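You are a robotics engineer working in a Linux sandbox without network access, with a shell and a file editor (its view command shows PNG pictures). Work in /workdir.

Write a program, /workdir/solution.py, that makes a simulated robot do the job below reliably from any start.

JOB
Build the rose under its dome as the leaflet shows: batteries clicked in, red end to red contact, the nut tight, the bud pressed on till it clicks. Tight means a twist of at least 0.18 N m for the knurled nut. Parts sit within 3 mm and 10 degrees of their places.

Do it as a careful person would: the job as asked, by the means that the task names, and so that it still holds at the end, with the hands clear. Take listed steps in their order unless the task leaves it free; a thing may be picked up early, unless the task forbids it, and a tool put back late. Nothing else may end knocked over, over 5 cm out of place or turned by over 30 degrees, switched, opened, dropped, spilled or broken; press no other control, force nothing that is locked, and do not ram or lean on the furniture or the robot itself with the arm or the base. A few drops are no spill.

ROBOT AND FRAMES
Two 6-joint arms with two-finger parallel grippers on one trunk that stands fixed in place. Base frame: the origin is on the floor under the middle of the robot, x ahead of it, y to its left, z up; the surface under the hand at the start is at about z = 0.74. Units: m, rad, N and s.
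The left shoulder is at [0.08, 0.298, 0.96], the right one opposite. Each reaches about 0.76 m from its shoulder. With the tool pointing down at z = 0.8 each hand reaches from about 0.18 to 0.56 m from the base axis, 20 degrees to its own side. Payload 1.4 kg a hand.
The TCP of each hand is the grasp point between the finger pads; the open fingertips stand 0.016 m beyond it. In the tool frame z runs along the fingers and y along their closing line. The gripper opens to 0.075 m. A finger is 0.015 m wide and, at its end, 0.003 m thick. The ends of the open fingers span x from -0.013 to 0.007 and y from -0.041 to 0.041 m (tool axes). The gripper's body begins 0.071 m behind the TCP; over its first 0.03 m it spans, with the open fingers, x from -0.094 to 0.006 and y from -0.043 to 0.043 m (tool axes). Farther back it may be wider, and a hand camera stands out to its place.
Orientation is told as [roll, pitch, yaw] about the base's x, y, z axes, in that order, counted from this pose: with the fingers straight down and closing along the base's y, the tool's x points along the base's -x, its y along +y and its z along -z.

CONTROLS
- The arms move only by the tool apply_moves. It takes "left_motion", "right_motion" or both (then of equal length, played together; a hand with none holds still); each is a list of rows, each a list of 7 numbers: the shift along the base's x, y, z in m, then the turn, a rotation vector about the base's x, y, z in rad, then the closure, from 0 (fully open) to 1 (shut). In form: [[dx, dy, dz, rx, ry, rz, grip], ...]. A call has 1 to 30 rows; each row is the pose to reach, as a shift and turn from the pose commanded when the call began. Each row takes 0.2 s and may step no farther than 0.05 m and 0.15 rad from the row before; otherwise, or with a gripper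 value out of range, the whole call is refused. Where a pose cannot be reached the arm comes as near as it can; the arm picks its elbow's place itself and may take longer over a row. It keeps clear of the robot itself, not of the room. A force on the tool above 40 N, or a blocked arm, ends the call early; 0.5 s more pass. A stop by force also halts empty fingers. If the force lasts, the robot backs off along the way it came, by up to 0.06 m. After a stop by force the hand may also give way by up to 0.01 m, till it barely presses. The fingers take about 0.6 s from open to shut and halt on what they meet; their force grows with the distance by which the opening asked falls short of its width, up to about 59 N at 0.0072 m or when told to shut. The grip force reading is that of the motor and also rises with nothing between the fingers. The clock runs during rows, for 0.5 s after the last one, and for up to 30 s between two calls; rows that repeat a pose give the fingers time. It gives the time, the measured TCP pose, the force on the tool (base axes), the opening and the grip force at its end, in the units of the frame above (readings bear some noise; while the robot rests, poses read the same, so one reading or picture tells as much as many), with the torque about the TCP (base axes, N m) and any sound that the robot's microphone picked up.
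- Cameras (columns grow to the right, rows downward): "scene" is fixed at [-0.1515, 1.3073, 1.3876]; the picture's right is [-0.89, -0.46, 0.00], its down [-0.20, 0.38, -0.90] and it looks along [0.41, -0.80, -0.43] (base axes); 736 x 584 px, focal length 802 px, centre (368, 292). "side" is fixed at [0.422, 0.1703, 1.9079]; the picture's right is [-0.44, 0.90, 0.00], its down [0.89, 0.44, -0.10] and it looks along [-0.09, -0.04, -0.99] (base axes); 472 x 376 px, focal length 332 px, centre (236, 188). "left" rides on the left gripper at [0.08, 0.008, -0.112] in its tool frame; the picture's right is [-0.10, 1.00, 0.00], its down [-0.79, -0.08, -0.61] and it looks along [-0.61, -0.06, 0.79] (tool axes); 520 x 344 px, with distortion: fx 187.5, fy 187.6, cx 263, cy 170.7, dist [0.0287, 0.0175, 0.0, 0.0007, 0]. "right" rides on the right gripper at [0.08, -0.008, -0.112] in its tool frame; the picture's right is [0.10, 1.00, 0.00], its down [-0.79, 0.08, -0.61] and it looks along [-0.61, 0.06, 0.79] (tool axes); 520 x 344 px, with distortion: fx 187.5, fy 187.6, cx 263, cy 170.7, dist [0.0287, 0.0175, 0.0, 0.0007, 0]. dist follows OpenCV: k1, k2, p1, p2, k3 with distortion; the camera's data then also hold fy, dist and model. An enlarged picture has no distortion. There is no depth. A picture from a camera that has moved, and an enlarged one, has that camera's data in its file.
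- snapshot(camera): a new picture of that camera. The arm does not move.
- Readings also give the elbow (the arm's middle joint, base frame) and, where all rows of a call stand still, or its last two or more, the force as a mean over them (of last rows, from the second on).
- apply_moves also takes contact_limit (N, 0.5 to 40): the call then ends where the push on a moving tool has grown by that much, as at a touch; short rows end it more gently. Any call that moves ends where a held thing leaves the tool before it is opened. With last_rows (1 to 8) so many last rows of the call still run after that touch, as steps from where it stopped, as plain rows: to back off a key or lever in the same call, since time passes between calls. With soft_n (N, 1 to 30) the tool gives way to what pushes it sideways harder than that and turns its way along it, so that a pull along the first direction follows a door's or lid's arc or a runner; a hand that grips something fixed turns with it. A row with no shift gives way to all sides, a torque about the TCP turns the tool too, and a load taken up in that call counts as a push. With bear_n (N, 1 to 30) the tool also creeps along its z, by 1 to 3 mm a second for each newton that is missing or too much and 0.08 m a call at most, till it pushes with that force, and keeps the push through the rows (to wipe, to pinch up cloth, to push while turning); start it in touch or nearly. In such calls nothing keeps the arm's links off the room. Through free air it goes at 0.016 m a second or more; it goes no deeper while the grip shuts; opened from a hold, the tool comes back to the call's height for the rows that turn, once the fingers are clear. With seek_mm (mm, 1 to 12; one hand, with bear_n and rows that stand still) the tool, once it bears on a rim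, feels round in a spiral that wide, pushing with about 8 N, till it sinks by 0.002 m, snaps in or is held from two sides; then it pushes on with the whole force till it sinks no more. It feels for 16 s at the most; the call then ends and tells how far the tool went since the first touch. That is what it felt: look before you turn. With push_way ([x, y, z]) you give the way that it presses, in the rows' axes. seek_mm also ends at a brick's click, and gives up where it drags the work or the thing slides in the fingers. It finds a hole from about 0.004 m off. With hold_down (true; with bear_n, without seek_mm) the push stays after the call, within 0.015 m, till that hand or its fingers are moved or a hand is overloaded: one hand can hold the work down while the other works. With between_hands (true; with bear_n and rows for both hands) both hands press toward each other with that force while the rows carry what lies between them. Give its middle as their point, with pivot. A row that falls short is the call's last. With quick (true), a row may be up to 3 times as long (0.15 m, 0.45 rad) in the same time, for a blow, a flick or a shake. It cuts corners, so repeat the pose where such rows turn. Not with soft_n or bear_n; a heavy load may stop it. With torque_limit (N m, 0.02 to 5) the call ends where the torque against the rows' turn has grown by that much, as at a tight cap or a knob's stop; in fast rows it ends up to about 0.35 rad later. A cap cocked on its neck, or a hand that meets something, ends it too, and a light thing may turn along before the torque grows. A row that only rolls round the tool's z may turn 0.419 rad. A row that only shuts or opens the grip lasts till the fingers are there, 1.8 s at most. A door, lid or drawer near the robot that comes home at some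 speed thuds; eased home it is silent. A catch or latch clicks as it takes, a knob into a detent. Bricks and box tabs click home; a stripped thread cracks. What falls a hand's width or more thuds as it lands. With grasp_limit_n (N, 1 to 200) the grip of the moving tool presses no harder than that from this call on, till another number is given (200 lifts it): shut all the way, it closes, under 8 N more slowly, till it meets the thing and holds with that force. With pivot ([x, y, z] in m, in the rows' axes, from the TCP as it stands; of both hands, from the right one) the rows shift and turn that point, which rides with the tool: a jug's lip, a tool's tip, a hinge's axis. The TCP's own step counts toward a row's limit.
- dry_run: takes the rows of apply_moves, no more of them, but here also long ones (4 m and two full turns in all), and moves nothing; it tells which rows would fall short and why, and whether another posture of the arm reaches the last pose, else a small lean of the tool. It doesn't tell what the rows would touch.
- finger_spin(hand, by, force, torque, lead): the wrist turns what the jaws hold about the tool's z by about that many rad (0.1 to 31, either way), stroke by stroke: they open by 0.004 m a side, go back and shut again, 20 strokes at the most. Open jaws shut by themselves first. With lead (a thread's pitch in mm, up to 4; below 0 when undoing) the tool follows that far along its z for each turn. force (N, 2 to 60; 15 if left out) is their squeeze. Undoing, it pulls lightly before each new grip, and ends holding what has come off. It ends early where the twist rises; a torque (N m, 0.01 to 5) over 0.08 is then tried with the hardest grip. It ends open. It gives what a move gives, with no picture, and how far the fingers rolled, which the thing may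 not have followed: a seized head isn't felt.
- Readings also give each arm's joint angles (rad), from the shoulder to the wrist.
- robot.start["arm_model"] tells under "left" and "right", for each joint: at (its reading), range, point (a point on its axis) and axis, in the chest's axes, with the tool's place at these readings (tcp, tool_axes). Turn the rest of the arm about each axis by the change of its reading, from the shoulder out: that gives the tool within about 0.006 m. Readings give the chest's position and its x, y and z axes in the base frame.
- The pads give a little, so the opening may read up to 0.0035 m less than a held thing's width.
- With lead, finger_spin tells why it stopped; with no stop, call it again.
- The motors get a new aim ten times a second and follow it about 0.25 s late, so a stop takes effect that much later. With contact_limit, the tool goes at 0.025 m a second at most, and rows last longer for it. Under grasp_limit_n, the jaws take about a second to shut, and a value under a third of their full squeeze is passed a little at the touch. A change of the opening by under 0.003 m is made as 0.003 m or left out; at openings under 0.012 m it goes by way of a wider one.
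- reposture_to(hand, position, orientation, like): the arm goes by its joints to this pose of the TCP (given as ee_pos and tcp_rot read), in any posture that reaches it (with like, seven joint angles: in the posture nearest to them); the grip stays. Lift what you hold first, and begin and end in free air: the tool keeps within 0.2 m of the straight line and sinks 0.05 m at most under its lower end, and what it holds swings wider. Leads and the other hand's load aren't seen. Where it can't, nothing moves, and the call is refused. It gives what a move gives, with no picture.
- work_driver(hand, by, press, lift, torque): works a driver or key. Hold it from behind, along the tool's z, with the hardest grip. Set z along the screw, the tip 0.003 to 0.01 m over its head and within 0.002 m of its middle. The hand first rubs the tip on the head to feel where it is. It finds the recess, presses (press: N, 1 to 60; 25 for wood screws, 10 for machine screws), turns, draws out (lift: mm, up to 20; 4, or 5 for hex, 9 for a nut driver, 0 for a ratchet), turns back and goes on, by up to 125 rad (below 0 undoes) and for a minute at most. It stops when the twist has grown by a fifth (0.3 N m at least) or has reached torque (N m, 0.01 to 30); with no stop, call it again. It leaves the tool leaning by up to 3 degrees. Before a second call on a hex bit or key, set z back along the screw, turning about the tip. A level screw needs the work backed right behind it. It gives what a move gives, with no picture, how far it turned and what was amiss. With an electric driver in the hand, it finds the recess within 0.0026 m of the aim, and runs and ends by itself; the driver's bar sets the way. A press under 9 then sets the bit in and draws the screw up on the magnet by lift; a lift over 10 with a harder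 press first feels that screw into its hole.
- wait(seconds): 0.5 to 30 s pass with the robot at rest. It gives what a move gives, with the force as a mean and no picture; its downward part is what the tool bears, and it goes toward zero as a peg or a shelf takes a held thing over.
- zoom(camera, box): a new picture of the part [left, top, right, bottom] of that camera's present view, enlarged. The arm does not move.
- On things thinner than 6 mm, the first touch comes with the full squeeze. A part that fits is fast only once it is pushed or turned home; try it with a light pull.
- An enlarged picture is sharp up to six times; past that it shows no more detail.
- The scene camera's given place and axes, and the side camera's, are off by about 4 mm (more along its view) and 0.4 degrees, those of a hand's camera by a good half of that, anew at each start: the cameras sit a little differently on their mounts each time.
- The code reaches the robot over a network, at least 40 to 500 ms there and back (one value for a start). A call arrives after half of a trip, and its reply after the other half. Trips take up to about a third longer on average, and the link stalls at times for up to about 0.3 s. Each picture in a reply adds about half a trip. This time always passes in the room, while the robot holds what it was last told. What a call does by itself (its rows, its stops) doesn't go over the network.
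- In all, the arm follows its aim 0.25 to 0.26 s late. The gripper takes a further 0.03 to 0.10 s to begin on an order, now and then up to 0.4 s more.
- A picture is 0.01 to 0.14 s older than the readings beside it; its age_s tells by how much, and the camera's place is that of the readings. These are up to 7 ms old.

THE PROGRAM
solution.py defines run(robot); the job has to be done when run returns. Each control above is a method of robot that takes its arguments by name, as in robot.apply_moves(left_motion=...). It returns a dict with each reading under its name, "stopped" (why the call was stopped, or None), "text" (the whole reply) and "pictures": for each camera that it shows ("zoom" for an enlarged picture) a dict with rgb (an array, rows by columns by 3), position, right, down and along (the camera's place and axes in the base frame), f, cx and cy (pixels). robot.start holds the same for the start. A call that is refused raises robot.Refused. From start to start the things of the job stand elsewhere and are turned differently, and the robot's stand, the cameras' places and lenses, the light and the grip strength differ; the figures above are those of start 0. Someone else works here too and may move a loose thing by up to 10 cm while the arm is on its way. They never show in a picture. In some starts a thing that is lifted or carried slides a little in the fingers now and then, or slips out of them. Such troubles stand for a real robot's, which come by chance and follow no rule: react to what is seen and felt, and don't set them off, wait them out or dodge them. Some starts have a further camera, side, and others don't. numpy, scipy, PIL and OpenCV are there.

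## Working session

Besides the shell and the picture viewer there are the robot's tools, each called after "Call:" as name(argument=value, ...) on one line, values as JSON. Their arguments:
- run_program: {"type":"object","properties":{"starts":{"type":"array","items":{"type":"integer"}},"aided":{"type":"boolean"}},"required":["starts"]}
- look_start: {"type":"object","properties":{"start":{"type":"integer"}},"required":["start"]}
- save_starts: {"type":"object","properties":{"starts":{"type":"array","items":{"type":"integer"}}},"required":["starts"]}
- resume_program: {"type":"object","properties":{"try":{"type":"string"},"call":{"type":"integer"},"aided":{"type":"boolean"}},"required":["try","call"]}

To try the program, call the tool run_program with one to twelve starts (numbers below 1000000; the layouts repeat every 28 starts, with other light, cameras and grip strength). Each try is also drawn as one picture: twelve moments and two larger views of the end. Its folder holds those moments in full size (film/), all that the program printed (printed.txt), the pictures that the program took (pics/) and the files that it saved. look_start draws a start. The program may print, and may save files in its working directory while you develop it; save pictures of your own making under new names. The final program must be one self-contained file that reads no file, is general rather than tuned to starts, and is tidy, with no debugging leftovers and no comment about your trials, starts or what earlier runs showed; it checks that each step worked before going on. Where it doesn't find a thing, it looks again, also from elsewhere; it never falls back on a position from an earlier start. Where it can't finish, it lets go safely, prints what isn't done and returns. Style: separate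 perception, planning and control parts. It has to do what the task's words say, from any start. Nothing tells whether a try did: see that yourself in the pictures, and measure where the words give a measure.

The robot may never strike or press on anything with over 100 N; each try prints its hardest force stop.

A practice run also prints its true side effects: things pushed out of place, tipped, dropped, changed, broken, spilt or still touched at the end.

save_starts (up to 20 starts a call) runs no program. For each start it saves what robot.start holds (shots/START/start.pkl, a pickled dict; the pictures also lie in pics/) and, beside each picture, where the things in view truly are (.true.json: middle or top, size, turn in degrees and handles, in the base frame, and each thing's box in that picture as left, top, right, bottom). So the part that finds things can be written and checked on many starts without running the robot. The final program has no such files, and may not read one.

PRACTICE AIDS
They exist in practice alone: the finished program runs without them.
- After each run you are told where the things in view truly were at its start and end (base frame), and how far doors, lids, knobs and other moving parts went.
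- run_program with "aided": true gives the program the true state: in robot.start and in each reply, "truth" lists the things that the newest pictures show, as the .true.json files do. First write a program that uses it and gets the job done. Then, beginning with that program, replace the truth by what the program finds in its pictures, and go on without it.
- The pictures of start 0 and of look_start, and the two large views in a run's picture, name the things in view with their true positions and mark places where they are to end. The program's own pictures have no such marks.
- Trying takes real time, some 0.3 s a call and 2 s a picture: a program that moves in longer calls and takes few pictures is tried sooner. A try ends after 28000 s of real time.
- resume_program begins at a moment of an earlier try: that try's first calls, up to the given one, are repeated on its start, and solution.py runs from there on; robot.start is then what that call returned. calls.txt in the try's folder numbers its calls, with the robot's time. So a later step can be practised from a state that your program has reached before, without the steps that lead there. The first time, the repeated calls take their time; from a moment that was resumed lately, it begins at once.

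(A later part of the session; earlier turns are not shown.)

```bash
cd /workdir; cat src/fitter.py src/screwing.py src/leaflet.py
```

```text
import numpy as np
from scipy.special import expit
from geometry import *
from shapes import *
from control import *
from planner import *
from sight import *
from skills import *

# ----------------------------------------------------------------------------
# Putting a held part in its seat.
# ----------------------------------------------------------------------------


class Groping:
    """Where a hole may lie against where it was seen, given the places at which the part did not go in."""

    SPOTS = np.stack(np.meshgrid(*[np.linspace(-4, 4, 25)] * 2, [0]), -1).reshape(-1, 3) * MM

    def __init__(self, play):
        self.finds = lambda offsets: expit((play - np.linalg.norm(offsets, axis=-1)) / (0.25 * MM))
        self.chances = (1 + (self.SPOTS ** 2).sum(1) / (1.5 * MM) ** 2) ** -2.5

    def failed(self, offset):
        self.chances *= 1 - 0.85 * self.finds(self.SPOTS - offset * (1, 1, 0))

    def best(self):
        return self.SPOTS[(self.finds(self.SPOTS[:, None] - self.SPOTS) @ self.chances).argmax()]


class Insertion:
    """One try at seating the part that a hand holds; offsets count from the seat, in the axes of what takes it."""

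    def __init__(self, hands, thing, step, target, move):
        self.hands, self.rig, self.sight = hands, hands.rig, hands.sight
        self.thing, self.step, self.target, self.move = thing, step, target, move
        self.arm, self.hand = thing.holder, move.hand
        self.seat = inverse(hands.bench.of(BASE)[0].pose @ target.place) @ move.part
        self.socket, self.aside = target.pose, np.zeros(3)
        points = apply(move.part, thing.kind.mesh.points)
        self.foot = apply(inverse(move.part), points[points[:, 2] < points[:, 2].min() + MM].mean(0))

    @property
    def tip(self):
        return apply(self.thing.local, self.foot)

    @property
    def offset(self):
        """Where the part's foot is against its seat."""
        return apply(inverse(self.socket) @ self.arm.pose, self.tip) - apply(self.seat, self.foot)

    def at_height(self, height):
        """The tool's pose with the part's foot so high over the seat; the part stays upright though its socket leans."""
        part = self.socket @ shifted(self.seat, self.aside + height * UP)
        foot = pose(apply(part, self.foot))
        upright = foot @ pose(matrix=rotation(np.cross(self.socket[:3, 2], UP))) @ inverse(foot) @ part
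        return self.arm.eased(upright @ inverse(self.thing.local), self.tip)

    def aim(self):
        """Looks at the part over its seat."""
        marks = marks_on(self.thing, 0.025)
        points = np.vstack([box(marks.mean(0), 0.03), marks, box(apply(self.target.pose @ self.seat, self.foot), 0.01)])
        views = self.sight.pictures(self.hand, marks, points, 2)
        doubts = {**built_doubts(self.target), self.thing: loose(self.thing.kind, 1.5 * MM, 3 * DEG)}
        look = self.sight.locate(views, self.thing, doubts)
        note("aim", look, self.thing, self.target)  # dev
        if look.agreement(self.thing) < 0.35:
            raise Trouble(f"the {self.thing.kind.name} is not in the fingers")
        look.adopt()
        self.socket = look.correction(self.arm) @ self.target.pose

    def hover(self):
        over = self.step.mouth + 6 * MM
        self.hands.reach(self.hand, self.at_height(self.step.entry))
        self.rig.glide(self.hand, self.at_height(over))
        self.hands.watch(self.hand, marks_on(self.thing, 0.025))
        for _ in range(3):
            self.aim()
            note("hover", self.offset)  # dev
            if np.linalg.norm(self.offset[:2]) < 3 * MM and turn_angles(self.arm.pose, self.at_height(over)) < 4 * DEG:
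                return
            self.rig.glide(self.hand, self.at_height(over))

    def enter(self):
        """Lowers the part until it is in the mouth."""
        step, groping = self.step, Groping(self.step.play)
        for attempt in range(10):
            self.aside = groping.best()
            over = self.at_height(step.mouth + 3 * MM)
            self.rig.glide(self.hand, over)
            self.rig.trim(self.hand, over, self.tip, max(0.8 * step.play, MM))
            start = self.offset
            self.rig.glide(self.hand, self.at_height(step.inside - 4 * MM), speed=0.06)
            note("lowered", self.aside, start, self.offset, step.mouth)  # dev
            if self.offset[2] > step.inside:
                self.rig.press(self.hand, self.arm.pose, -5 * UP)
                note("pushed", self.offset, self.rig.heard)  # dev
            if self.offset[2] < step.inside:
                self.aside = self.offset * (1, 1, 0)
                return
            groping.failed((start + self.aside) / 2)
            self.rig.glide(self.hand, self.at_height(step.mouth + 5 * MM))
            self.aim()
        raise Trouble(f"the {step.name} does not go in")

    def snap(self):
        for force in (13, 20, 28):
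            self.rig.press(self.hand, self.at_height(self.offset[2]), -force * UP)
            note("snap", force, self.offset, self.rig.heard)  # dev
            if "snap" in self.rig.heard or "click" in self.rig.heard:
                return True
        return False

    def lower(self):
        self.rig.glide(self.hand, self.at_height(self.move.release - 2 * MM), speed=0.15)
        note("down", self.offset, self.move.release)  # dev
        if self.offset[2] > self.move.release + 2.5 * MM:
            self.rig.press(self.hand, self.arm.pose, -5 * UP)
            note("pushed", self.offset)  # dev

    def release(self):
        self.thing.put_on(self.target, self.target.pose @ self.seat)
        self.thing.place = self.target.place @ self.seat
        self.hands.let_go(self.hand, self.thing, self.move.opening)
import numpy as np
from geometry import *
from kinematics import *
from armmodel import *
from shapes import *
from control import *
from collision import *
from grasps import *
from planner import *
from sight import *
from skills import *

# ----------------------------------------------------------------------------
# Turning the nut down its post.
# ----------------------------------------------------------------------------
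SWEEP_STEP = 5
NUT_OPENING, NUT_SEAT, NUT_TRAVEL, NUT_PITCH = np.array([43, 44.6, 4.4, 1.5]) * MM
HOLDING_PUSH, AMPLE_TWIST = 19, 0.38


def spun(tool, centre, angles):
    """A tool pose turned clockwise about an upright axis by each of these angles."""
    return np.array([pose(centre) @ turn(UP, -angle) @ pose(-centre) @ tool for angle in angles])


class Screwing:
    def __init__(self, hands, nut, base):
        self.hands, self.rig, self.sight, self.nut, self.base = hands, hands.rig, hands.sight, nut, base
        self.friction = 0.0

    def open_ways(self, hand, tools):
        """Which of these poses the hand can take with the fingers open."""
        model = self.rig.arms[hand].model
        obstacles = Obstacles.of([thing.shape for thing in self.hands.bench.things if thing is not self.nut])
        joints = model.solve(tools)
        free = (model.slack(joints) > 0.08) & (model.slack(model.solve(backed(tools, 0.03))) > 0.02)
        if free.any():
            balls = arm_balls(model, joints[free], NUT_OPENING, fine=False)
            free[free] = (obstacles.room(balls, 5 * MM) > 0.5 * MM) & (table_room(balls) > 5 * MM)
        return free

    def best_stroke(self):
        """The hand, the grasp at the start of a stroke and the stroke's angle."""
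        strokes, angles = [], np.arange(0, 360, SWEEP_STEP) * DEG
        upright = pose(self.nut.pose[:3, 3])
        for hand in HANDS:
            for grasp in across_axis(NUT, 31, [(7.5, 5)], range(-60, 61, 10)):
                tools = spun(upright @ grasp.pose, self.nut.middle, angles)
                free = np.tile(self.open_ways(hand, tools), 2)
                lengths = [np.argmin(np.r_[free[first:], False]) - 1 for first in range(len(angles))]
                strokes.append((hand, inverse(upright) @ tools[np.argmax(lengths)], max(lengths) * SWEEP_STEP * DEG))
        return max(strokes, key=lambda stroke: stroke[2] - 0.5 * stroke[1][2, 2])

    def look(self, hand):
        views = self.sight.pictures(hand, marks_on(self.nut), box(self.base.middle, 0.08))
        look = self.sight.examine(views, {self.base: STANDING, self.nut: spread([0.25 * MM, 0.25 * MM, 2 * MM], [DEG, DEG, 1e-4])})
        note("nut", look, self.nut, self.base, look.links[self.nut].pose[:3, 3])  # dev
        if look.agreement(self.nut) < 0.4:
            raise Trouble("the nut is not on its post")
        return look.adopt()

    def twist(self, arm):
        """The torque with which the nut resists being turned clockwise, less what the joints' friction adds."""
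        lever = arm.pose[:3, 3] - self.nut.middle
        return self.rig.reply[arm.hand + "_torque"][2] + np.cross(lever, self.rig.reply[arm.hand + "_force"])[2] - self.friction

    def idle(self, arm, start, stroke):
        """Learns what twist is read while the open fingers go round the nut."""
        twists = []
        for angle in np.array([1, 2, 3]) / 3 * min(stroke, 36 * DEG):
            self.swing(arm, start, [angle], 0)
            twists.append(self.twist(arm))
        note("idle", *["%.2f" % twist for twist in twists])  # dev
        self.friction = max(np.mean(twists), 0.04)
        self.swing(arm, start, np.linspace(angle, 0, 9), 0)

    def swing(self, arm, start, angles, push):
        """Takes the tool through these turns from the start, pushing down with this force."""
        path = arm.paced(arm.model.solve(spun(start, self.nut.middle, angles)), 1.0)
        self.rig.play({arm.hand: arm.commands(path, -push * UP)})

    def tighten(self, arm, stroke):
        """Turns in small steps while the push keeps the base from spinning; gives the angle and the greatest twist."""
        start, done, twists = arm.pose, 0.0, [0.0]
        self.rig.play({arm.hand: arm.commands([arm.joints] * 4, np.linspace(0.25, 1, 4)[:, None] * -HOLDING_PUSH * UP)})
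        while done < stroke and max(twists) < AMPLE_TWIST:
            step = min((15 if done > 30 * DEG and max(twists) < 0.1 else 5) * DEG, stroke - done + 1e-6)
            tools = spun(start, self.nut.middle, done + step * np.array([0.5, 1, 1]))
            self.rig.play({arm.hand: arm.commands(arm.model.solve(tools), -HOLDING_PUSH * UP)})
            done += step
            twists.append(self.twist(arm))
            slide = difference(arm.pose, tools[-1])[:3]
            note("turned %.0f twist %.2f" % (done / DEG, twists[-1]), slide, arm.width)  # dev
            if np.linalg.norm(slide) > 6 * MM or sum(twist > 0.15 for twist in twists) > 9:
                break
        self.rig.play({arm.hand: arm.commands([arm.joints] * 3, np.array([[0.6], [0.3], [0]]) * -HOLDING_PUSH * UP)})
        return done, max(twists)

    def run(self):
        """Runs the nut down stroke by stroke, until it has withstood enough twist in more than one grip."""
        hand, grasp, stroke = self.best_stroke()
        note("stroke", hand, stroke / DEG, np.arccos(-grasp[2, 2]) / DEG + 1)  # dev
        if stroke < 15 * DEG:
            raise Trouble("no hand can turn the nut")
        arm, twists, free = self.rig.arms[hand], [], NUT_TRAVEL
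        self.hands.reach(hand, backed(pose(self.nut.pose[:3, 3]) @ grasp, 0.03), NUT_OPENING)
        for _ in range(int(12 * np.pi / stroke) + 5):
            goal = self.look(hand).correction(arm) @ pose(self.nut.pose[:3, 3]) @ grasp
            self.rig.glide(hand, goal)
            if not self.friction:
                self.idle(arm, goal, stroke)
            self.rig.trim(hand, goal, FINGERTIP * UP, 1.5 * MM)
            self.rig.shut(hand)
            done = min(stroke, (min(free, self.nut.local[2, 3] - NUT_SEAT) - 0.6 * MM) / NUT_PITCH * 2 * np.pi)
            if done > stroke / 2:
                free -= done * NUT_PITCH / (2 * np.pi)
                self.swing(arm, arm.pose, np.linspace(0, done, 40)[1:], 4)
                note("swung %.0f twist %.2f" % (done / DEG, self.twist(arm)))  # dev
            else:
                done, twist = self.tighten(arm, stroke)
                twists.append(twist)
            self.rig.open_to(hand, NUT_OPENING)
            if sum(twist > 0.27 for twist in twists) >= 2 or sum(twist > 0.2 for twist in twists) >= 4:
                return self.hands.let_go(hand, self.nut, NUT_OPENING)
            self.swing(arm, goal, np.linspace(done, 0, 40), 0)
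        raise Trouble("the nut does not get tight")
import numpy as np
from geometry import *
from shapes import *

# ----------------------------------------------------------------------------
# The steps of the leaflet.
# ----------------------------------------------------------------------------


class Step:
    """A part's seat in the base's frame and the kind of part that takes it. Lengths are given in millimetres.

    Heights count from the seat: at the mouth the part first meets what takes it, below inside it is surely in,
    and at each of the releases it may be let go. It finds its way in from as far aside as the play.
    """

    def __init__(self, name, kind, seat, target, mouth, inside, play, releases=(0,)):
        self.name, self.kind, self.seat, self.target = name, kind, seat, target
        self.mouth, self.inside, self.play, self.releases = mouth * MM, inside * MM, play * MM, np.array(releases) * MM
        self.entry = max(self.mouth + 20 * MM, 50 * MM - seat[2, 3])


STEM_TOP = 142


def on_stem(name, kind, height, yaw=0):
    mouth = STEM_TOP - height
    return Step(name, kind, at(z=height, yaw=yaw), STEM, mouth, mouth - 10, 1.4, np.linspace(0, mouth - 20, 4))


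STEPS = [
    *[Step("battery", BATTERY, at(0, y, BATTERY_HEIGHT, pitch=90), BASE, 12, 8, 1.5) for y in (-BATTERY_SIDE, BATTERY_SIDE)],
    Step("cover", COVER, at(z=30), BASE, 24, 20, 1.4, (0, 8)),
    Step("nut", NUT, at(z=44.6), BASE, 9.4, 7.4, 1.2),
    Step("stem", STEM, at(z=30), BASE, 24, 20, 0.8),
    on_stem("front leaf", LEAF, 54, -90),
    on_stem("left leaf", LEAF, 68, 180),
    on_stem("right leaf", LEAF, 82),
    on_stem("calyx", CALYX, 96),
    *[Step("petal", PETAL, at(yaw=yaw) @ at(PETAL_CIRCLE, 0, 115), CALYX, 12, 8, 1.0) for yaw in (0, 90, 180, 270)],
    Step("large ring", LARGE_RING, at(z=115), STEM, 27, 21, 2.5, (0, 4, 8, 13)),
    Step("small ring", SMALL_RING, at(z=123.5), STEM, 18.5, 13, 2.5, (0, 4, 8)),
    Step("bud", BUD, at(z=135), STEM, 7, 5, 1.5),
    Step("dome", DOME, at(z=30), BASE, 6, 3, 3),
]
STEPS[-1].entry = 157 * MM
```

```bash
cd /workdir; cat src/planner.py src/grasps.py
```

```text
import heapq
from functools import lru_cache
import numpy as np
from scipy.spatial.transform import Rotation
from geometry import *
from kinematics import *
from shapes import *
from collision import *
from grasps import *
from bench import *

# ----------------------------------------------------------------------------
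# Choosing hands and grasps: straight to the seat, by way of the other hand, or by way of the table.
# ----------------------------------------------------------------------------
PARKED = np.array([-0.4, -0.55, 1.6, 1.3, np.pi / 2, 0])
LIFT = 0.035
HANDOVER_COST, STAGING_COST = 2.5, 4.0
OTHER = {"left": "right", "right": "left"}
MEETINGS = np.array([pose(place, matrix) for place in [(0.36, 0, 0.88), (0.42, 0.1, 0.88), (0.42, -0.1, 0.88), (0.4, 0, 0.97)]
                     for matrix in Rotation.random(1200, 0).as_matrix()])


def strain(model, tools, slack=0.06):
    """How awkward each tool pose is for the arm; endless if it leaves the joints less than this slack."""
    joints = model.solve(tools)
    room = np.minimum(joints - JOINT_LOW, JOINT_HIGH - joints)
    room[..., 2] = np.minimum(room[..., 2], joints[..., 2] - FOREARM_BEND - 0.2)
    cost = 5 * (np.clip(0.4 - room, 0, None) ** 2).sum(-1) + 0.7 * (1 + tools[..., 2, 2])
    return np.where(model.slack(joints) > slack, cost, np.inf)


def cheapest(entries):
    """The best result among (lower bound, function) entries; each function gives something with a cost, or None."""
    best = None
    for bound, settle in sorted(entries, key=lambda entry: entry[0]):
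        if bound >= (best.cost - 0.03 if best else np.inf):
            break
        result = settle()
        if result and (best is None or result.cost < best.cost):
            best = result
    return best


def lowest(bounds, settle, most):
    """As cheapest, for an array of bounds and a function of their index."""
    order = np.argsort(bounds, axis=None)[:most]
    return cheapest((bounds.flat[flat], lambda flat=flat: settle(*np.unravel_index(flat, bounds.shape))) for flat in order)


class Move:
    """A hand's pose at a part, with the opening on the way in or out, and the height at which it lets go."""

    def __init__(self, hand, grasp, part, opening, cost, release=0.0):
        self.hand, self.grasp, self.part, self.opening, self.cost, self.release = hand, grasp, part, opening, cost, release

    @property
    def tool(self):
        return self.part @ self.grasp.pose

    def dearer(self, extra):
        return Move(self.hand, self.grasp, self.part, self.opening, self.cost + extra, self.release)


class Choices:
    """The costs of these grasps on a part at any of these poses; bounds are by reach alone."""

    def __init__(self, model, obstacles, parts, grasps, slack):
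        self.model, self.obstacles, self.parts, self.grasps, self.slack = model, obstacles, parts, grasps, slack
        self.known = {}

    def reach(self, *ways):
        return np.max([strain(self.model, tools, self.slack) for tools in ways], 0)

    def tightness(self, tools, width):
        """The cost of the least clearance at these poses."""
        balls = arm_balls(self.model, self.model.solve(np.array(tools)), width)
        room = table_room(balls).min() + 0.5 * MM
        for posture in balls:
            if not room > 1.2 * MM:
                return np.inf
            room = min(room, self.obstacles.room(posture, 4 * MM))
        return 0.2 * (4 - room / MM) if room > 1.2 * MM else np.inf

    def best(self, index):
        if index not in self.known:
            self.known[index] = cheapest(
                (bounds.min(), lambda rank=rank, bounds=bounds: lowest(bounds, lambda turn: self.settle(index, turn, rank), 6))
                for rank, bounds in enumerate(self.bounds[index].reshape(len(self.parts), -1).T))
        return self.known[index]

    @property
    def least(self):
        return self.bounds.reshape(len(self.grasps), -1).min(1)


def tips_over_table(tools, widths):
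    """Whether the fingers and the palm stay over the table, for tool poses by grasp."""
    corners = np.vstack([finger_rings(0)[[0, 2, -1]].reshape(-1, 3) * MM, [(0.093, 0.013, -0.1), (0.007, 0.02, -0.062)]])
    heights = (tools[..., 2, [0, 2]] @ corners[:, [0, 2]].T - abs(tools[..., 2, 1:2]) * (corners[:, 1] + widths[:, None, None] / 2))
    return heights.min(-1) + tools[..., 2, 3] > TABLE_HEIGHT + 0.9 * MM


class Picks(Choices):
    def __init__(self, model, obstacles, parts, grasps, slack):
        super().__init__(model, obstacles, parts, grasps, slack)
        tools = parts @ np.array([grasp.pose for grasp in grasps])[:, None]
        self.bounds = self.reach(tools, backed(tools, STANDOFF), shifted(tools, LIFT * UP / 2))
        self.bounds += np.array([grasp.cost + 1.5 * grasp.passes for grasp in grasps])[:, None]
        self.bounds[~tips_over_table(tools, np.array([grasp.openings[-1] for grasp in grasps]))] = np.inf

    def settle(self, index, turn, _):
        grasp, moves = self.grasps[index], []
        tool = self.parts[turn] @ grasp.pose
        shut = self.tightness([tool, shifted(tool, LIFT * UP / 2)], grasp.width + 2 * MM)
        for rank, opening in enumerate(grasp.openings if shut < np.inf else ()):
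            if grasp.fits(opening):
                cost = max(shut, self.tightness([backed(tool, back) for back in (0, 0.015, STANDOFF)], opening)) + 0.25 * rank
                moves.append(Move(self.model.hand, grasp, self.parts[turn], opening, self.bounds[index, turn] + cost))
                if cost <= shut + 0.25 * (rank + 1):
                    break
        return min((move for move in moves if move.cost < np.inf), key=lambda move: move.cost, default=None)


class Places(Choices):
    """The part comes straight down from the entry height and is let go at one of the release heights."""

    def __init__(self, model, obstacles, parts, grasps, slack, entry, releases):
        super().__init__(model, obstacles, parts, grasps, slack)
        self.entry, self.releases = entry, releases
        tools = parts @ np.array([grasp.settled for grasp in grasps])[:, None]
        top = self.reach(shifted(tools, entry * UP)) / 2
        lowered = [shifted(tools, release * UP) for release in releases]
        self.bounds = np.stack([np.maximum(top, self.reach(low, backed(low, 0.03))) + 0.3 * rank
                                for rank, low in enumerate(lowered)], -1)
        self.bounds[~tips_over_table(tools, np.array([grasp.width for grasp in grasps])) & (releases[-1] < 5 * MM)] = np.inf

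    def settle(self, index, turn, rank):
        grasp, release = self.grasps[index], self.releases[rank]
        tool = shifted(self.parts[turn] @ grasp.settled, release * UP)
        for opening in (grasp.width + 7 * MM, grasp.width + 3 * MM):
            cost = self.tightness([backed(tool, back) for back in (0, 0.012, 0.03)], opening)
            if cost < np.inf:
                break
        if cost < np.inf:
            cost = max(cost, self.tightness([shifted(tool, share * (self.entry - release) * UP) for share in (0.1, 0.4, 1)],
                                            grasp.width))
        cost += self.bounds[index, turn, rank]
        return Move(self.model.hand, grasp, self.parts[turn], opening, cost, release) if cost < np.inf else None


@lru_cache(64)
def hand_surface(width):
    return Obstacles([hand_balls(width)[:, :3]])


class Planner:
    """Plans for one part and one step, on the bench as it is now."""

    def __init__(self, models, bench, thing, step):
        self.models, self.bench, self.thing, self.kind, self.step = models, bench, thing, thing.kind, step
        self.shapes = [other.shape for other in bench.things if other is not thing]
        self.obstacles = {hand: Obstacles.of(self.shapes, arm_balls(models[OTHER[hand]], PARKED, 0.04, fine=False)[:, :3])
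                          for hand in HANDS}
        self.grasps = grasps_of(self.kind)
        self.seats = bench.of(BASE)[0].pose @ step.seat @ self.kind.turns
        self.places = {hand: self.seating(hand, self.grasps, 0.1) for hand in HANDS}
        self.handovers = {}

    def seating(self, hand, grasps, slack):
        places = Places(self.models[hand], self.obstacles[hand], self.seats, grasps, slack, self.step.entry, self.step.releases)
        places.bounds[[not grasp.places for grasp in grasps]] = np.inf
        return places

    def seat(self, hand, held):
        """How this hand puts the part that it holds in its seat, or None."""
        return self.seating(hand, [held], 0.03).best(0)

    def meeting(self, giver, held, taken):
        """The part's pose at which the two hands can both hold it."""
        taker = OTHER[giver]
        giving, taking = MEETINGS @ held.settled, MEETINGS @ taken.pose
        bounds = strain(self.models[giver], giving) + strain(self.models[taker], taking)
        bounds += (strain(self.models[giver], backed(giving, 0.03)) + strain(self.models[taker], backed(taking, STANDOFF))) / 9

        def settle(index):
            balls = [arm_balls(self.models[hand], self.models[hand].solve(tool), 0.02, fine=False)
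                     for hand, tool in ((giver, giving[index]), (taker, backed(taking[index], STANDOFF)))]
            room = min(self.obstacles[giver].room(balls[0]), self.obstacles[taker].room(balls[1]), *map(table_room, balls),
                       Obstacles([balls[0][:, :3]]).room(balls[1]))
            return Move(taker, taken, MEETINGS[index], taken.openings[0], bounds[index] / 2) if room > 0.02 else None

        return lowest(bounds, settle, 25)

    def handover(self, giver, held):
        """How the other hand takes the part over so that it can seat it, or None."""
        places = self.places[OTHER[giver]]

        def settle(index):
            taken = self.grasps[index]
            between_hands = inverse(held.settled) @ taken.pose
            coming = moved(np.array([backed(between_hands, back) for back in (0, 0.02)]), hand_balls(round(taken.openings[0], 3)))
            room = hand_surface(round(held.width + 4 * MM, 3)).room(coming, 0.02).min()
            place = room > 8 * MM and taken.fits(taken.openings[0]) and places.best(index)
            meeting = place and self.meeting(giver, held, taken)
            return meeting and meeting.dearer(place.cost + taken.cost + 30 * (0.02 - room))

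        key = (giver, held.settled.tobytes())
        if key not in self.handovers:
            bounds = places.least + [grasp.cost if grasp.passes or held.passes else np.inf for grasp in self.grasps]
            self.handovers[key] = lowest(bounds + 0.4, settle, 40)
        return self.handovers[key]

    def onward(self, hand):
        """For each grasp, a lower bound of what it costs to seat the part straight away, and by the other hand."""
        passing = self.places[OTHER[hand]].least[[grasp.passes for grasp in self.grasps]].min(initial=np.inf)
        return self.places[hand].least, np.array([np.inf if grasp.passes else HANDOVER_COST + 1 + passing
                                                  for grasp in self.grasps])

    def pick(self, part, staging=True):
        """The best way to pick the part up from this pose, with all that follows counted in, or None."""
        entries = []
        for hand in HANDS:
            picks = Picks(self.models[hand], self.obstacles[hand], part @ self.kind.turns, self.grasps, 0.05)
            direct, passed = self.onward(hand)
            ways = [(direct, lambda index, hand=hand: self.places[hand].best(index), 0),
                    (passed, lambda index, hand=hand: self.handover(hand, self.grasps[index]), HANDOVER_COST)]
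            if staging:
                ways.append((self.put_down_bounds(hand) + STAGING_COST + 2 * HANDOVER_COST * (self.kind is PETAL),
                             None, STAGING_COST))
            for bounds, sequel, extra in ways:
                def settle(index, picks=picks, sequel=sequel, extra=extra, bounds=bounds):
                    move = picks.best(index)
                    if move and not sequel:
                        return move.dearer(bounds[index])
                    after = move and sequel(index)
                    return after and move.dearer(after.cost + extra)

                totals = picks.least + bounds
                entries += [(totals[index], lambda index=index, settle=settle: settle(index))
                            for index in np.argsort(totals)[:120] if totals[index] < np.inf]
        return cheapest(entries)

    def rest_poses(self, spots):
        return np.array([pose(spot) @ at(yaw=yaw) @ rest @ pose(-self.kind.mesh.middle * (1, 1, 0))
                         for spot in spots for rest in self.kind.rests
                         for yaw in (range(0, 360, 20) if abs(rest[2, 2]) < 0.99 else range(0, 90, 30))])

    def put_down_bounds(self, hand):
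        """For each grasp, how well the hand could set the part down at rest before itself."""
        parts = self.rest_poses([(0.42, 0.05 * self.models[hand].chain.side, TABLE_HEIGHT)])
        parts = (parts[:, None] @ self.kind.turns[::max(1, len(self.kind.turns) // 12)]).reshape(-1, 4, 4)
        least = Places(self.models[hand], None, parts, self.grasps, 0.05, LIFT, np.array([2 * MM])).least
        return np.minimum(least, 3)

    def free_spots(self, count=10):
        """Bare places on the table, as wide apart and as roomy as may be."""
        spots = np.stack(np.meshgrid(np.arange(0.24, 0.6, 0.015), np.arange(-0.35, 0.35, 0.015), [TABLE_HEIGHT]), -1).reshape(-1, 3)
        ground = np.vstack([surface(*shape)[::3] for shape in self.shapes]) * (1, 1, 0)
        room = cKDTree(ground).query(spots * (1, 1, 0))[0]
        room = np.minimum(room, [cv2.pointPolygonTest(self.bench.corners, spot[:2], True) - 0.01 for spot in spots])
        worth = np.minimum(room - self.kind.mesh.radius, 0.04)
        worth = np.where(worth > 5 * MM, worth + 0.06 - 0.1 * np.linalg.norm(spots[:, :2] - (0.4, 0), axis=1), 0)
        chosen = []
        while len(chosen) < count and worth.max() > 0:
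            chosen.append(spots[worth.argmax()])
            worth[np.linalg.norm(spots - chosen[-1], axis=1) < 0.06] = 0
        return chosen

    def stage(self, hand, held):
        """How this hand sets the part down so that it can be seated from there, or None."""
        parts, turns = self.rest_poses(self.free_spots()), self.kind.turns
        laid = (parts[:, None] @ turns).reshape(-1, 4, 4)
        downs = Places(self.models[hand], self.obstacles[hand], laid, [held], 0.03, LIFT, np.array([2 * MM]))
        down_bounds = downs.bounds.reshape(len(parts), len(turns))
        onward = np.full(len(parts), np.inf)
        for taker in HANDS:
            costs = np.minimum(*self.onward(taker)) + [grasp.cost for grasp in self.grasps]
            chosen = [index for index in np.argsort(costs)[:4000 // len(turns) ** 2 + 12] if costs[index] < np.inf]
            if chosen:
                picks = Picks(self.models[taker], None, laid, [self.grasps[index] for index in chosen], 0.15)
                costs = costs[chosen] - [self.grasps[index].cost for index in chosen]
                onward = np.minimum(onward, (picks.bounds + costs[:, None]).min(0).reshape(len(parts), -1).min(1))

        def settle(index):
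            down = lowest(down_bounds[index], lambda turn: downs.settle(0, index * len(turns) + turn, 0), 5)
            after = down and self.pick(parts[index], staging=False)
            return after and down.dearer(after.cost)

        return lowest(down_bounds.min(1) + onward + 0.5, settle, 12)
from functools import lru_cache
import itertools
import numpy as np
from geometry import *
from shapes import *
from robotshape import *
from collision import *

# ----------------------------------------------------------------------------
# Ways to hold each kind of part.
# ----------------------------------------------------------------------------
STANDOFF = 0.045


def backed(tools, distance):
    """Tool poses drawn back along their fingers."""
    return tools @ pose(-distance * UP)


class Grasp:
    """A tool pose in the part's frame; settled is where it is once the part has swivelled into line with the pads."""

    def __init__(self, kind, transform, width, cost=0.0, settled=None, gaps=(7, 4.5, 2.8), places=True, passes=False):
        self.kind, self.pose, self.width, self.cost = kind, transform, width, cost
        self.settled = transform if settled is None else settled
        self.places, self.passes = places, passes
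        self.openings = [min(width + 2 * gap * MM, FULL_OPENING) for gap in gaps]

    @lru_cache(4096)
    def fits(self, opening):
        """Whether the fingers get round the part at this opening, and shut on it where they should."""
        part = own_surface(self.kind)
        coming = moved(np.array([backed(self.pose, back) for back in (0, 0.01, 0.025)]), hand_balls(round(opening, 3)))
        shut = moved(self.settled, hand_balls(round(self.width + 3 * MM, 3)))
        return part.room(coming, 2 * MM).min() > 1.5 * MM and part.room(shut, 2 * MM) > 0.6 * MM


@lru_cache
def own_surface(kind):
    return Obstacles([surface(kind.mesh, np.eye(4))])


def pinch(centre, closing, approach, depth):
    """The tool pose with the fingertips this many millimetres beyond a point."""
    return pose(np.asarray(centre) * MM, frame(approach, closing)) @ at(0.45 * depth - 0.9, 0, depth - FINGERTIP / MM)


def across_axis(kind, width, places, tilts, yaws=(0,), **options):
    """Pinches across the part's axis; places are (height, depth) in order of merit, tilt 0 comes from the top."""
    return [Grasp(kind, at(yaw=yaw) @ at(z=height, pitch=tilt) @ pinch((0, 0, 0), Y_AXIS, -UP, depth), width * MM,
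                  0.15 * rank, **options)
            for (rank, (height, depth)), tilt, yaw in itertools.product(enumerate(places), tilts, yaws)]


def tab_pinches():
    """A petal is light and swivels into line when its tab is pinched askew."""
    grasps = []
    for straight in across_axis(PETAL, 4, [(-6, 4), (-6, 2.2)], range(-180, 180, 15), (0, 180)):
        for twist, roll in itertools.product(range(-30, 31, 15), (-18, 0, 18)):
            askew = at(z=13) @ at(yaw=twist, roll=roll) @ at(z=-13)
            grasps.append(Grasp(PETAL, straight.pose @ askew, 4 * MM, straight.cost + (twist / 35) ** 2 + (roll / 25) ** 2,
                                straight.pose, (8, 5.5, 3.5), places=False))
    return grasps


def edge_pinches():
    """Across a petal's whole width."""
    edge = petal_wall(0.7, 1.0)
    straight = [Grasp(PETAL, at(edge[0], 0, edge[2]) @ at(yaw=yaw, pitch=tilt) @ pinch((0, 0, 0), Y_AXIS, -UP, depth),
                      44 * MM, 1.2 + 0.2 * (depth < 4), places=False)
                for yaw in (0, 180) for tilt in range(-180, 180, 15) for depth in (5, 2.5)]
    return straight


def wall_pinches():
    grasps = []
    for across, slant, side in itertools.product((0, -0.3, 0.3, -0.6, 0.6), range(-80, 81, 20), (1, -1)):
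        centre, higher, beside = petal_wall(np.array([0.75, 0.76, 0.75]), np.array([0, 0, 0.01]) + across)
        normal = unit(np.cross(beside - centre, higher - centre))
        approach = rotation(normal * slant * DEG) @ (np.cross(normal, np.cross(normal, UP)))
        grasps.append(Grasp(PETAL, pinch(centre, side * normal, approach, 4), 3.5 * MM,
                            0.3 * abs(across) + 0.3 * (slant / 80) ** 2, gaps=(6, 4), passes=True))
    return grasps


def blade_pinches():
    slope = at(35, 0, 20, pitch=-10)
    return [Grasp(LEAF, slope @ at(yaw=yaw) @ pinch((0, 0, 0), side * UP, -X_AXIS, 5), 4 * MM, 1.0, passes=True)
            for yaw in range(-100, 101, 20) for side in (1, -1)]


@lru_cache
def grasps_of(kind):
    every, upper = range(-180, 180, 15), range(-120, 121, 12)
    sideways = [tilt * side for tilt in range(30, 151, 12) for side in (1, -1)]
    return {
        BATTERY: lambda: across_axis(kind, 14, [(0, 4.5), (0, 3.2), (0, 2)], sideways),
        COVER: lambda: across_axis(kind, 32, [(10.5, 5), (12, 5), (14, 5)], range(-60, 61, 10)),
        NUT: lambda: across_axis(kind, 31, [(6.5, 5), (8, 5), (9.5, 5), (10, 4)], every),
        STEM: lambda: across_axis(kind, 6, [(70, 9), (90, 8), (70, 3)], upper),
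        LEAF: lambda: blade_pinches() + across_axis(kind, 14, [(7, 4.5), (10, 4.5), (12.5, 4)], every,
                                                    [yaw + side for yaw in range(-45, 46, 15) for side in (0, 180)]),
        CALYX: lambda: across_axis(kind, 39, [(14, 6), (17, 5)], every, range(0, 90, 15)),
        PETAL: lambda: tab_pinches() + edge_pinches() + wall_pinches(),
        LARGE_RING: lambda: across_axis(kind, 53, [(29, 6), (32, 4)], upper, gaps=(7, 4.5)),
        SMALL_RING: lambda: across_axis(kind, 36, [(25, 6), (28, 4)], upper, gaps=(7, 4.5)),
        BUD: lambda: across_axis(kind, 17, [(21, 5), (23, 3.5), (25, 3)], upper),
        DOME: lambda: across_axis(kind, 23.6, [(175, 9)], range(-90, 91, 10), gaps=(10, 7)),
    }[kind]()
```

```bash
cd /workdir; cat src/control.py src/sight.py src/cameras.py src/survey.py
```

```text
import numpy as np
from scipy.spatial.transform import Rotation
from geometry import *
from kinematics import *
from armmodel import *
from robotshape import *

# ----------------------------------------------------------------------------
# CONTROL: rows for the arms, with their errors and their friction made up for.
# ----------------------------------------------------------------------------
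FRICTION, FRICTION_BY_LOAD = np.array([[3.6, 1.5, 6.0, 4.3, 4.8, 4.5], [0, 1.15, 0, 0, 8.0, 0]]) * 1e-3
SAG, SAG_BY_LOAD = np.array([[-0.4, 0.8, -2.5, 1.8, 0, 0], [0, -0.28, 0, 0, -3.0, 0]]) * 1e-3
ROW_SHIFT, ROW_TURN, ROW_JOINT = 0.044, 0.13, 0.25
MOST_ROWS = 30
LEANS = np.array([np.eye(4)] + [turn(axis, angle * DEG) for angle in (0.5, 1, 2, 3, 4.5, 6, 8)
                                for axis in [UP, -UP, *[(np.cos(way), np.sin(way), 0) for way in np.arange(12) * 30 * DEG]]])


class Trouble(Exception):
    """A step did not go as planned."""


class Stance:
    """How an arm stands at rest: its readings, how far they lag the command, and its opening."""

    def __init__(self, model, joints, lag, width):
        self.model, self.joints, self.lag, self.width = model, joints, lag, width

    @property
    def true_joints(self):
        return self.joints + self.model.joint_errors(self.joints, self.lag)

    @property
    def tool(self):
        return self.model.tool(self.joints, self.lag)


class Arm:
    """What is known of one arm and what it was last told."""

    def __init__(self, model, reply):
        self.model, self.hand, self.chain = model, model.hand, model.chain
        self.command, self.command_known = read_tool(reply, self.hand), False
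        self.closure, self.weight = 0.0, 0.0
        self.read(reply)

    def read(self, reply):
        self.reading = list(reply[self.hand + "_joint angles"])
        joints = read_joints(reply, self.hand)
        lag = np.nan_to_num(self.chain.solve(self.command) - joints)
        self.stance = Stance(self.model, joints, lag, reply[self.hand + "_width"])

    @property
    def pose(self):
        return self.stance.tool

    @property
    def joints(self):
        return self.stance.true_joints

    @property
    def width(self):
        return self.stance.width

    def opening(self, width):
        """Sets the opening for the rows to come."""
        self.closure = float(np.clip(1 - width / FULL_OPENING, 0, 1))

    def lags(self, joints, push):
        """How far the joints lag while the tool pushes with this force, and how much more as they move."""
        weight = self.model.weight_torques(joints)
        pushing = self.chain.jacobian(joints)[:3].T @ (push + self.weight * UP)
        return SAG + SAG_BY_LOAD * weight + pushing / JOINT_STIFFNESS, FRICTION + FRICTION_BY_LOAD * abs(weight - pushing)

    def commands(self, path, pushes=None):
        """Poses to command so that the true joints pass these angles in turn, with the tool pushing so."""
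        before, poses = self.joints, []
        standing, friction = self.lags(before, np.zeros(3))
        drag = np.clip((self.stance.lag - standing) / friction, -1, 1)
        for joints, push in zip(path, np.broadcast_to(0.0 if pushes is None else pushes, (len(path), 3))):
            drag = np.clip(drag + (joints - before) / 0.002, -1, 1)
            standing, friction = self.lags(joints, push)
            lag = standing + drag * friction
            readings = joints - self.model.joint_errors(joints - self.model.values[self.model.ZERO], lag)
            poses.append(self.chain.forward(readings + lag))
            before = joints
        return poses

    def paced(self, path, speed):
        """The joint angles for each row along a path from where the arm stands; speed 1 is the fastest."""
        corners = np.vstack([self.joints, path])
        parts = np.ceil(abs(np.diff(corners, axis=0)).max(1) / 0.03 + 1e-9).astype(int)
        dense = np.vstack([np.linspace(a, b, n, endpoint=False) for a, b, n in zip(corners, corners[1:], parts)]
                          + [corners[-1]])
        tools = self.chain.forward(dense)
        steps = np.max([np.linalg.norm(np.diff(tools[:, :3, 3], axis=0), axis=1) / ROW_SHIFT,
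                        turn_angles(tools[1:], tools[:-1]) / ROW_TURN,
                        abs(np.diff(dense, axis=0)).max(1) / ROW_JOINT], 0)
        way = np.r_[0, np.cumsum(steps + 1e-9)] / speed
        shares = np.r_[0.5, np.ones(max(0, int(np.ceil(way[-1] - 1.5)))), 0.65, 0.3, 0.1]
        marks = np.cumsum(shares) / shares.sum() * way[-1]
        return np.column_stack([np.interp(marks, way, angles) for angles in dense.T])

    def within_limits(self, poses):
        """These commands, with more put in where a row would be too long."""
        rows = [self.command]
        for goal in poses:
            step = difference(goal, rows[-1])
            parts = int(max(np.linalg.norm(step[:3]) / 0.049, np.linalg.norm(step[3:]) / 0.147)) + 1
            rows += [*between(rows[-1], goal, parts + 1)[1:-1], goal] if parts > 1 else [goal]
        return rows[1:]

    def eased(self, tool, pivot=FINGERTIP * UP):
        """The pose, leant about a point in its frame by as little as brings it within reach."""
        centre = pose(apply(tool, pivot))
        tools = centre @ LEANS @ inverse(centre) @ tool
        return tools[np.argmax(self.model.slack(self.model.solve(tools)) > 0.01)]

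    def line(self, tools):
        """The joint angles on straight lines from where the tool is through these poses."""
        corners = [self.pose, *tools]
        path = self.model.solve(np.vstack([between(a, b, 9)[1:] for a, b in zip(corners, corners[1:])]))
        if self.model.slack(path).min() < -0.01:
            raise Trouble(f"the {self.hand} arm cannot reach there")
        return path


class Rig:
    """The robot's controls."""

    def __init__(self, robot, models):
        self.robot, self.reply = robot, robot.start
        self.arms = {hand: Arm(models[hand], robot.start) for hand in HANDS}
        self.heard = ""

    def call(self, name, **arguments):
        self.reply = getattr(self.robot, name)(**arguments)
        self.heard += str(self.reply.get("heard", ""))
        return self.reply

    def read(self, hands):
        for hand in hands:
            self.arms[hand].read(self.reply)

    def stances(self):
        return {hand: arm.stance for hand, arm in self.arms.items()}

    def play(self, poses, opening=None, **options):
        """Commands these poses for each hand, a row each; gives the reason if a call ended early.

        The fingers go to the opening once the hand is under way.
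        """
        poses = {hand: self.arms[hand].within_limits(goals) for hand, goals in poses.items()}
        count = max(map(len, poses.values()))
        for first in range(0, count, MOST_ROWS):
            motions = {}
            for hand, row_poses in poses.items():
                arm = self.arms[hand]
                rows = motions[hand + "_motion"] = []
                for row in range(first, min(count, first + MOST_ROWS)):
                    goal = row_poses[min(row, len(row_poses) - 1)]
                    if opening is not None and row == min(4, count // 2):
                        arm.opening(opening)
                    rows.append([*map(float, difference(goal, arm.command)), arm.closure])
                arm.command = goal
            stopped = self.call("apply_moves", **motions, **options)["stopped"]
            if stopped or "bear_n" in options:
                for hand in poses:
                    self.arms[hand].command, self.arms[hand].command_known = read_tool(self.reply, hand), False
            self.read(poses)
            if stopped:
                return stopped
        return None

    def regain(self, hand):
        """Makes the commanded pose known again; only in free air."""
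        arm = self.arms[hand]
        if not arm.command_known:
            angles = Rotation.from_matrix(arm.command[:3, :3] @ TOOL_DOWN).as_euler("xyz")
            self.call("reposture_to", hand=hand, position=arm.command[:3, 3].tolist(), orientation=angles.tolist(),
                      like=arm.reading)
            arm.command_known = True
            self.read([hand])

    def follow(self, paths, speed=1.0, opening=None):
        """Moves the hands along paths of true joint angles."""
        stopped = self.play({hand: self.arms[hand].commands(self.arms[hand].paced(path, speed))
                             for hand, path in paths.items()}, opening)
        if stopped:
            raise Trouble(stopped)

    def glide(self, hand, *tools, speed=0.3):
        """Moves the tool in straight lines through these poses."""
        self.follow({hand: self.arms[hand].line(tools)}, speed)

    def trim(self, hand, goal, point, within):
        """Corrects the tool until this point in its frame lies where it would at the goal."""
        arm, aim = self.arms[hand], goal
        for _ in range(3):
            miss = apply(goal, point) - apply(arm.pose, point)
            if np.linalg.norm(miss * (1, 1, 0.5)) < within:
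                return
            self.glide(hand, aim)
            aim = shifted(aim, 0.6 * (apply(goal, point) - apply(arm.pose, point)))

    def press(self, hand, goal, force):
        """Goes to a pose, pushes there with this force and eases off; gives the tool's pose at the height of the push."""
        arm = self.arms[hand]
        joints, rows = arm.line([goal])[-1], int(np.linalg.norm(force) / 4) + 2
        ramp = np.r_[np.linspace(0, 1, rows + 1)[1:], 1][:, None] * force
        self.play({hand: arm.commands(np.r_[np.linspace(arm.joints, joints, rows + 1)[1:], [joints]], ramp)})
        pressed = arm.pose
        self.play({hand: arm.commands([arm.joints] * (rows // 2), np.linspace(force, 0 * force, rows // 2 + 1)[1:])})
        return pressed

    def open_to(self, hand, width):
        self.play({hand: [self.arms[hand].command]}, width)

    def shut(self, hand, force=200):
        self.arms[hand].closure = 1.0
        self.play({hand: [self.arms[hand].command]}, grasp_limit_n=force)
import copy
import itertools
import numpy as np
from geometry import *
from kinematics import *
from shapes import *
from robotshape import *
from fitting import *
from spotting import *
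from bench import *
from control import *
from cameras import *

# ----------------------------------------------------------------------------
# Close looks: parts, what they go into and the hands, all fitted to the same pictures.
# ----------------------------------------------------------------------------
WIDE = (5 * MM, 2.5 * MM, 1.3 * MM, 0.8 * MM)
NARROW = (2 * MM, 1.2 * MM, 0.8 * MM)
CERTAIN, LIKELY = 0.68, 0.5
STANDING = spread([2 * MM, 2 * MM, 0.3 * MM], [3e-3, 3e-3, 2 * DEG])
SEATED = spread([0.25 * MM, 0.25 * MM, 1 * MM], [0.8 * DEG, 0.8 * DEG, 2.5 * DEG])


def loose(kind, shift=4 * MM, angle=8 * DEG):
    return free_link(kind, np.eye(4), shift, angle).covariance


def built_doubts(thing):
    """The doubts about a built-in part and all that carries it."""
    return {thing: STANDING} if thing.holder is None else {**built_doubts(thing.holder), thing: SEATED}


def marks_on(thing, below=np.inf):
    """A few points spread over a thing, up to this height over its lowest."""
    points = apply(thing.pose, thing.kind.mesh.scatter(4 * MM)[0])
    points = points[points[:, 2] < points[:, 2].min() + below]
    return points[::len(points) // 30 + 1]


def box(centre, radius):
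    return centre + radius * np.vstack([np.eye(3), -np.eye(3)])


class Look:
    """The outcome of a fit; nothing changes until it is adopted."""

    def __init__(self, fit, links, tools):
        self.fit, self.links, self.tools = fit, links, tools

    def agreement(self, thing):
        share, count = self.fit.agreement(self.links[thing])
        return share * min(1, count / 25)

    def adopt(self):
        for thing, link in self.links.items():
            thing.local = link.pose
        return self

    def correction(self, arm):
        """What turns a pose among the things into the pose that this arm has to be sent to."""
        stance = next(stance for stance in self.tools if stance.model is arm.model)
        return stance.tool @ inverse(self.tools[stance].pose)


class Sight:
    def __init__(self, rig, cameras, bench):
        self.rig, self.cameras, self.bench = rig, cameras, bench

    def worth(self, lens, marks, main, stances):
        """How much a camera adds to the main one's view of these marks."""
        middle = marks.mean(0)
        way = lens.pose[:3, 3] - middle
        clear = lens.inside(lens.project(marks), 8) & (way @ lens.pose[:3, 2] < 0)
        if not clear.any():
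            return 0.0
        others = [thing.shape for thing in self.bench.things if np.linalg.norm(thing.middle - middle) > 0.03]
        clear &= ~meets(lens, marks, others + robot_shapes(stances), 5 * MM)[0]
        crossing = np.linalg.norm(np.cross(unit(way), unit(self.cameras.lens(main).pose[:3, 3] - middle)))
        return min(1, lens.focal * SHARPEST_ZOOM * MM / np.linalg.norm(way) / 2.5) * clear.mean() * crossing

    def witnesses(self, main, marks):
        """The other cameras with their worth, the best first."""
        worths = {camera: self.worth(self.cameras.lens(camera), marks, main, self.rig.stances())
                  for camera in self.cameras.lenses if camera != main}
        return sorted(worths.items(), key=lambda entry: -entry[1])

    def worth_from(self, hand, joints, marks, main):
        """The worth that this hand's camera would have at another posture."""
        model = self.rig.arms[hand].model
        stances = {**self.rig.stances(), hand: Stance(model, joints - model.values[model.ZERO], np.zeros(6), 0.02)}
        lens = copy.copy(self.cameras.lens(hand))
        lens.links = [Link(model.forward(joints) @ model.camera_in_tool)]
        return self.worth(lens, marks, main, stances)

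    def pictures(self, main, marks, points, more=1):
        """Enlarged pictures that hold these points, from the main camera and those that add most on the marks."""
        cameras = [main] + [camera for camera, worth in self.witnesses(main, marks)[:more] if worth > 0.12]
        views = [self.cameras.enlarge(camera, points) for camera in cameras]
        return [view for view in views if view]

    def examine(self, views, doubts, reaches=WIDE, guesses=None):
        """Fits these things, each within its doubt of where it is on its holder, or of a guess at that."""
        tools = self.cameras.calibration.place(views)
        links = {thing: Link((guesses or {}).get(thing, thing.local), doubt) for thing, doubt in doubts.items()}

        def chain(holder, view):
            if holder is None:
                return []
            if not isinstance(holder, Thing):
                return [tools[view.stances[holder.hand]]]
            return chain(holder.holder, view) + [links.get(holder) or Link(holder.local)]

        middle = np.mean([thing.middle for thing in doubts], 0)
        sightings = [(view, thing.kind.mesh, chain(thing, view)) for view in views for thing in doubts]
        sightings += [(view, fingers_shape(stance.width), [tools[stance]]) for view in views for stance in view.stances.values()
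                      if np.linalg.norm(stance.tool[:3, 3] - middle) < 0.25]
        scenery = {view: self.bench.scenery(middle, *doubts) + robot_shapes(view.stances, False) for view in views}
        return Look(Fit(sightings, scenery.get).solve(reaches), links, tools)

    def locate(self, views, thing, doubts, guesses=()):
        """As examine; if the thing is not surely where it is expected, these guesses and the poses near it are tried."""

        def trials():
            yield from guesses
            holder = thing.pose @ inverse(thing.local)
            for found in itertools.islice(nearby_poses(thing.kind, thing.pose, views, self.bench.scenery(thing.middle, thing)), 5):
                yield inverse(holder) @ found

        best = self.examine(views, doubts)
        merit = best.agreement(thing) + 0.04
        for guess in trials() if merit < CERTAIN + 0.04 else ():
            look = self.examine(views, {**doubts, thing: loose(thing.kind)}, WIDE, {thing: guess})
            if look.agreement(thing) > merit:
                best, merit = look, look.agreement(thing)
                if merit > CERTAIN + 0.08:
                    break
        return best
import numpy as np
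from geometry import *
from kinematics import *
from views import *
from shapes import *

# ----------------------------------------------------------------------------
# Taking pictures.
# ----------------------------------------------------------------------------
SHARPEST_ZOOM = 6


class Cameras:
    """Takes whole and enlarged pictures."""

    def __init__(self, rig, calibration):
        self.rig, self.calibration = rig, calibration
        self.lenses = {name: View(name, picture, rig.stances()) for name, picture in rig.robot.start["pictures"].items()}
        self.fixed = [name for name in self.lenses if name not in HANDS]
        self.palettes = {}

    def balance(self, views):
        """Learns each camera's colour cast from these pictures of the bench."""
        for camera in self.lenses:
            self.palettes[camera] = Palette(table_tint([view.rgb for view in views if view.camera == camera]))
        for view in views:
            view.palette = self.palettes[view.camera]

    def take(self, camera, box=None):
        if box is None:
            picture = self.rig.call("snapshot", camera=camera)["pictures"][camera]
        else:
            picture = self.rig.call("zoom", camera=camera, box=[float(edge) for edge in box])["pictures"]["zoom"]
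        view = View(camera, picture, self.rig.stances())
        view.palette = self.palettes.get(camera)
        self.calibration.place([view])
        return view

    def lens(self, camera):
        """The camera's whole view as it stands now; only its geometry is up to date."""
        view = self.lenses[camera]
        view.stances = self.rig.stances()
        self.calibration.pin([view])
        return view

    def enlarge(self, camera, points):
        """A picture that just holds these points, or None if they are out of view."""
        lens = self.lens(camera)
        pixels = lens.project(points)
        if not lens.inside(pixels.mean(0), 4):
            return None
        low, high = np.clip([pixels.min(0), pixels.max(0)], 0, lens.size)
        span = lens.size * np.clip(((high - low) / lens.size).max() * 1.1, 1 / SHARPEST_ZOOM, 1)
        corner = np.clip((low + high - span) / 2, 0, lens.size - span)
        return self.take(camera, [*corner, *(corner + span)])

    def tiles(self, camera, points, zoom):
        """Enlarged pictures that between them show these points."""
        lens = self.lens(camera)
        pixels = lens.project(points)
        pixels = pixels[lens.inside(pixels)]
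        span, views = lens.size / zoom, []
        corners = np.stack(np.meshgrid(*np.linspace(0, lens.size - span, 16).T), -1).reshape(-1, 2)
        shown = ((pixels[:, None] >= corners) & (pixels[:, None] <= corners + span)).all(-1)
        while shown.sum(0).max(initial=0) > 0.03 * len(pixels):
            best = shown.sum(0).argmax()
            views.append(self.take(camera, [*corners[best], *(corners[best] + span)]))
            shown = shown[~shown[:, best]]
        return views
import numpy as np
from geometry import *
from kinematics import *
from shapes import *
from bench import *
from planner import *

# ----------------------------------------------------------------------------
# The first round of pictures, from high above the bench.
# ----------------------------------------------------------------------------
SURVEY_POSTURES = np.array([
    [-0.18, -0.01, 1.93, 1.37, 0.99, 0.40], [-0.39, 0.69, 0.65, 1.40, 1.09, 1.48], [0.93, -0.93, 2.29, 1.19, 2.24, 1.56],
    [0.66, -0.30, 2.07, 0.85, 1.58, 0.56], [-0.46, -0.10, 1.88, 1.20, 1.01, -1.23], [-1.34, -0.21, 2.05, 0.71, 0.76, -1.86],
    [-1.09, 0.17, 1.64, 1.04, 0.91, -1.77], [-0.40, 0.80, 0.66, 1.37, 1.18, -1.84], [0.07, 0.44, 1.45, 0.91, 2.19, -1.94],
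    [0.50, 0.10, 0.95, 1.39, 1.32, -1.02], [0.09, 0.44, 1.25, 1.29, 0.99, -1.61], [0.13, 0.15, 1.79, 0.50, 1.07, -0.57]])
BENCH = np.stack(np.meshgrid(np.arange(0.18, 0.81, 0.03), np.arange(-0.66, 0.76, 0.03), [TABLE_HEIGHT + 0.01]), -1).reshape(-1, 3)


def survey(rig, cameras):
    """Gives the pictures for the calibration, all pictures of the bench, and those of each hand's own fingers."""
    whole, enlarged, fingers = [], [], {}
    for arm in rig.arms.values():
        arm.closure = 0.8
    for index, posture in enumerate(SURVEY_POSTURES):
        rig.follow({hand: [posture] for hand in HANDS})
        for hand in HANDS:
            rig.regain(hand)
            whole.append(cameras.take(hand))
            width, height = whole[-1].size
            enlarged += [cameras.take(hand, [left, 0, left + width / 2, height / 2]) for left in (0, width / 2)]
            if index == 0:
                fingers[hand] = [whole[-1], cameras.enlarge(hand, apply(rig.arms[hand].pose, [[0, 0, 0.03], [0, 0, -0.065]]))]
    rig.follow({hand: [PARKED] for hand in HANDS})
    for camera in cameras.fixed:
        whole += [cameras.take(camera)] + cameras.tiles(camera, BENCH, 2.6)
    return whole, whole + enlarged, fingers


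def calibrate(cameras, whole, views, fingers):
    """Finds the arms' errors and the cameras' places; gives how many features each hand's pictures shared."""
    calibration = cameras.calibration
    cameras.balance([view for view in views if view.camera not in HANDS or view not in whole])
    for view in whole + sum(fingers.values(), []):
        view.palette = cameras.palettes[view.camera]
    for hand in HANDS:
        calibration.seat_camera(hand, fingers[hand])
    calibration.place(whole)
    for view in whole:
        calibration.add(view)
    return calibration.solve()


def first_look(rig, cameras):
    """Calibrates the robot and finds what is on the bench."""
    whole, views, fingers = survey(rig, cameras)
    calibration, bench = cameras.calibration, Bench()
    calibrate(cameras, whole, views, fingers)
    calibration.pin(views)
    chart = Chart(views, BENCH_LOW, BENCH_HIGH)
    bench.find_table(chart)
    calibration.level(bench.find_flat_things(chart))
    calibration.pin(views)
    chart = Chart(views, BENCH_LOW, BENCH_HIGH)
    bench.find_leaflet(calibration.points, views)
    bench.find_tall_things(chart)
    bench.find_small_parts(chart)
    for thing in bench.of(BASE) + bench.of(CALYX):
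        thing.pose = spun_to_marks(thing.kind, thing.pose, best_views(views, thing.middle, thing.kind.mesh.radius, 8))
    calibration.views = calibration.features = calibration.links = []
    return bench
```

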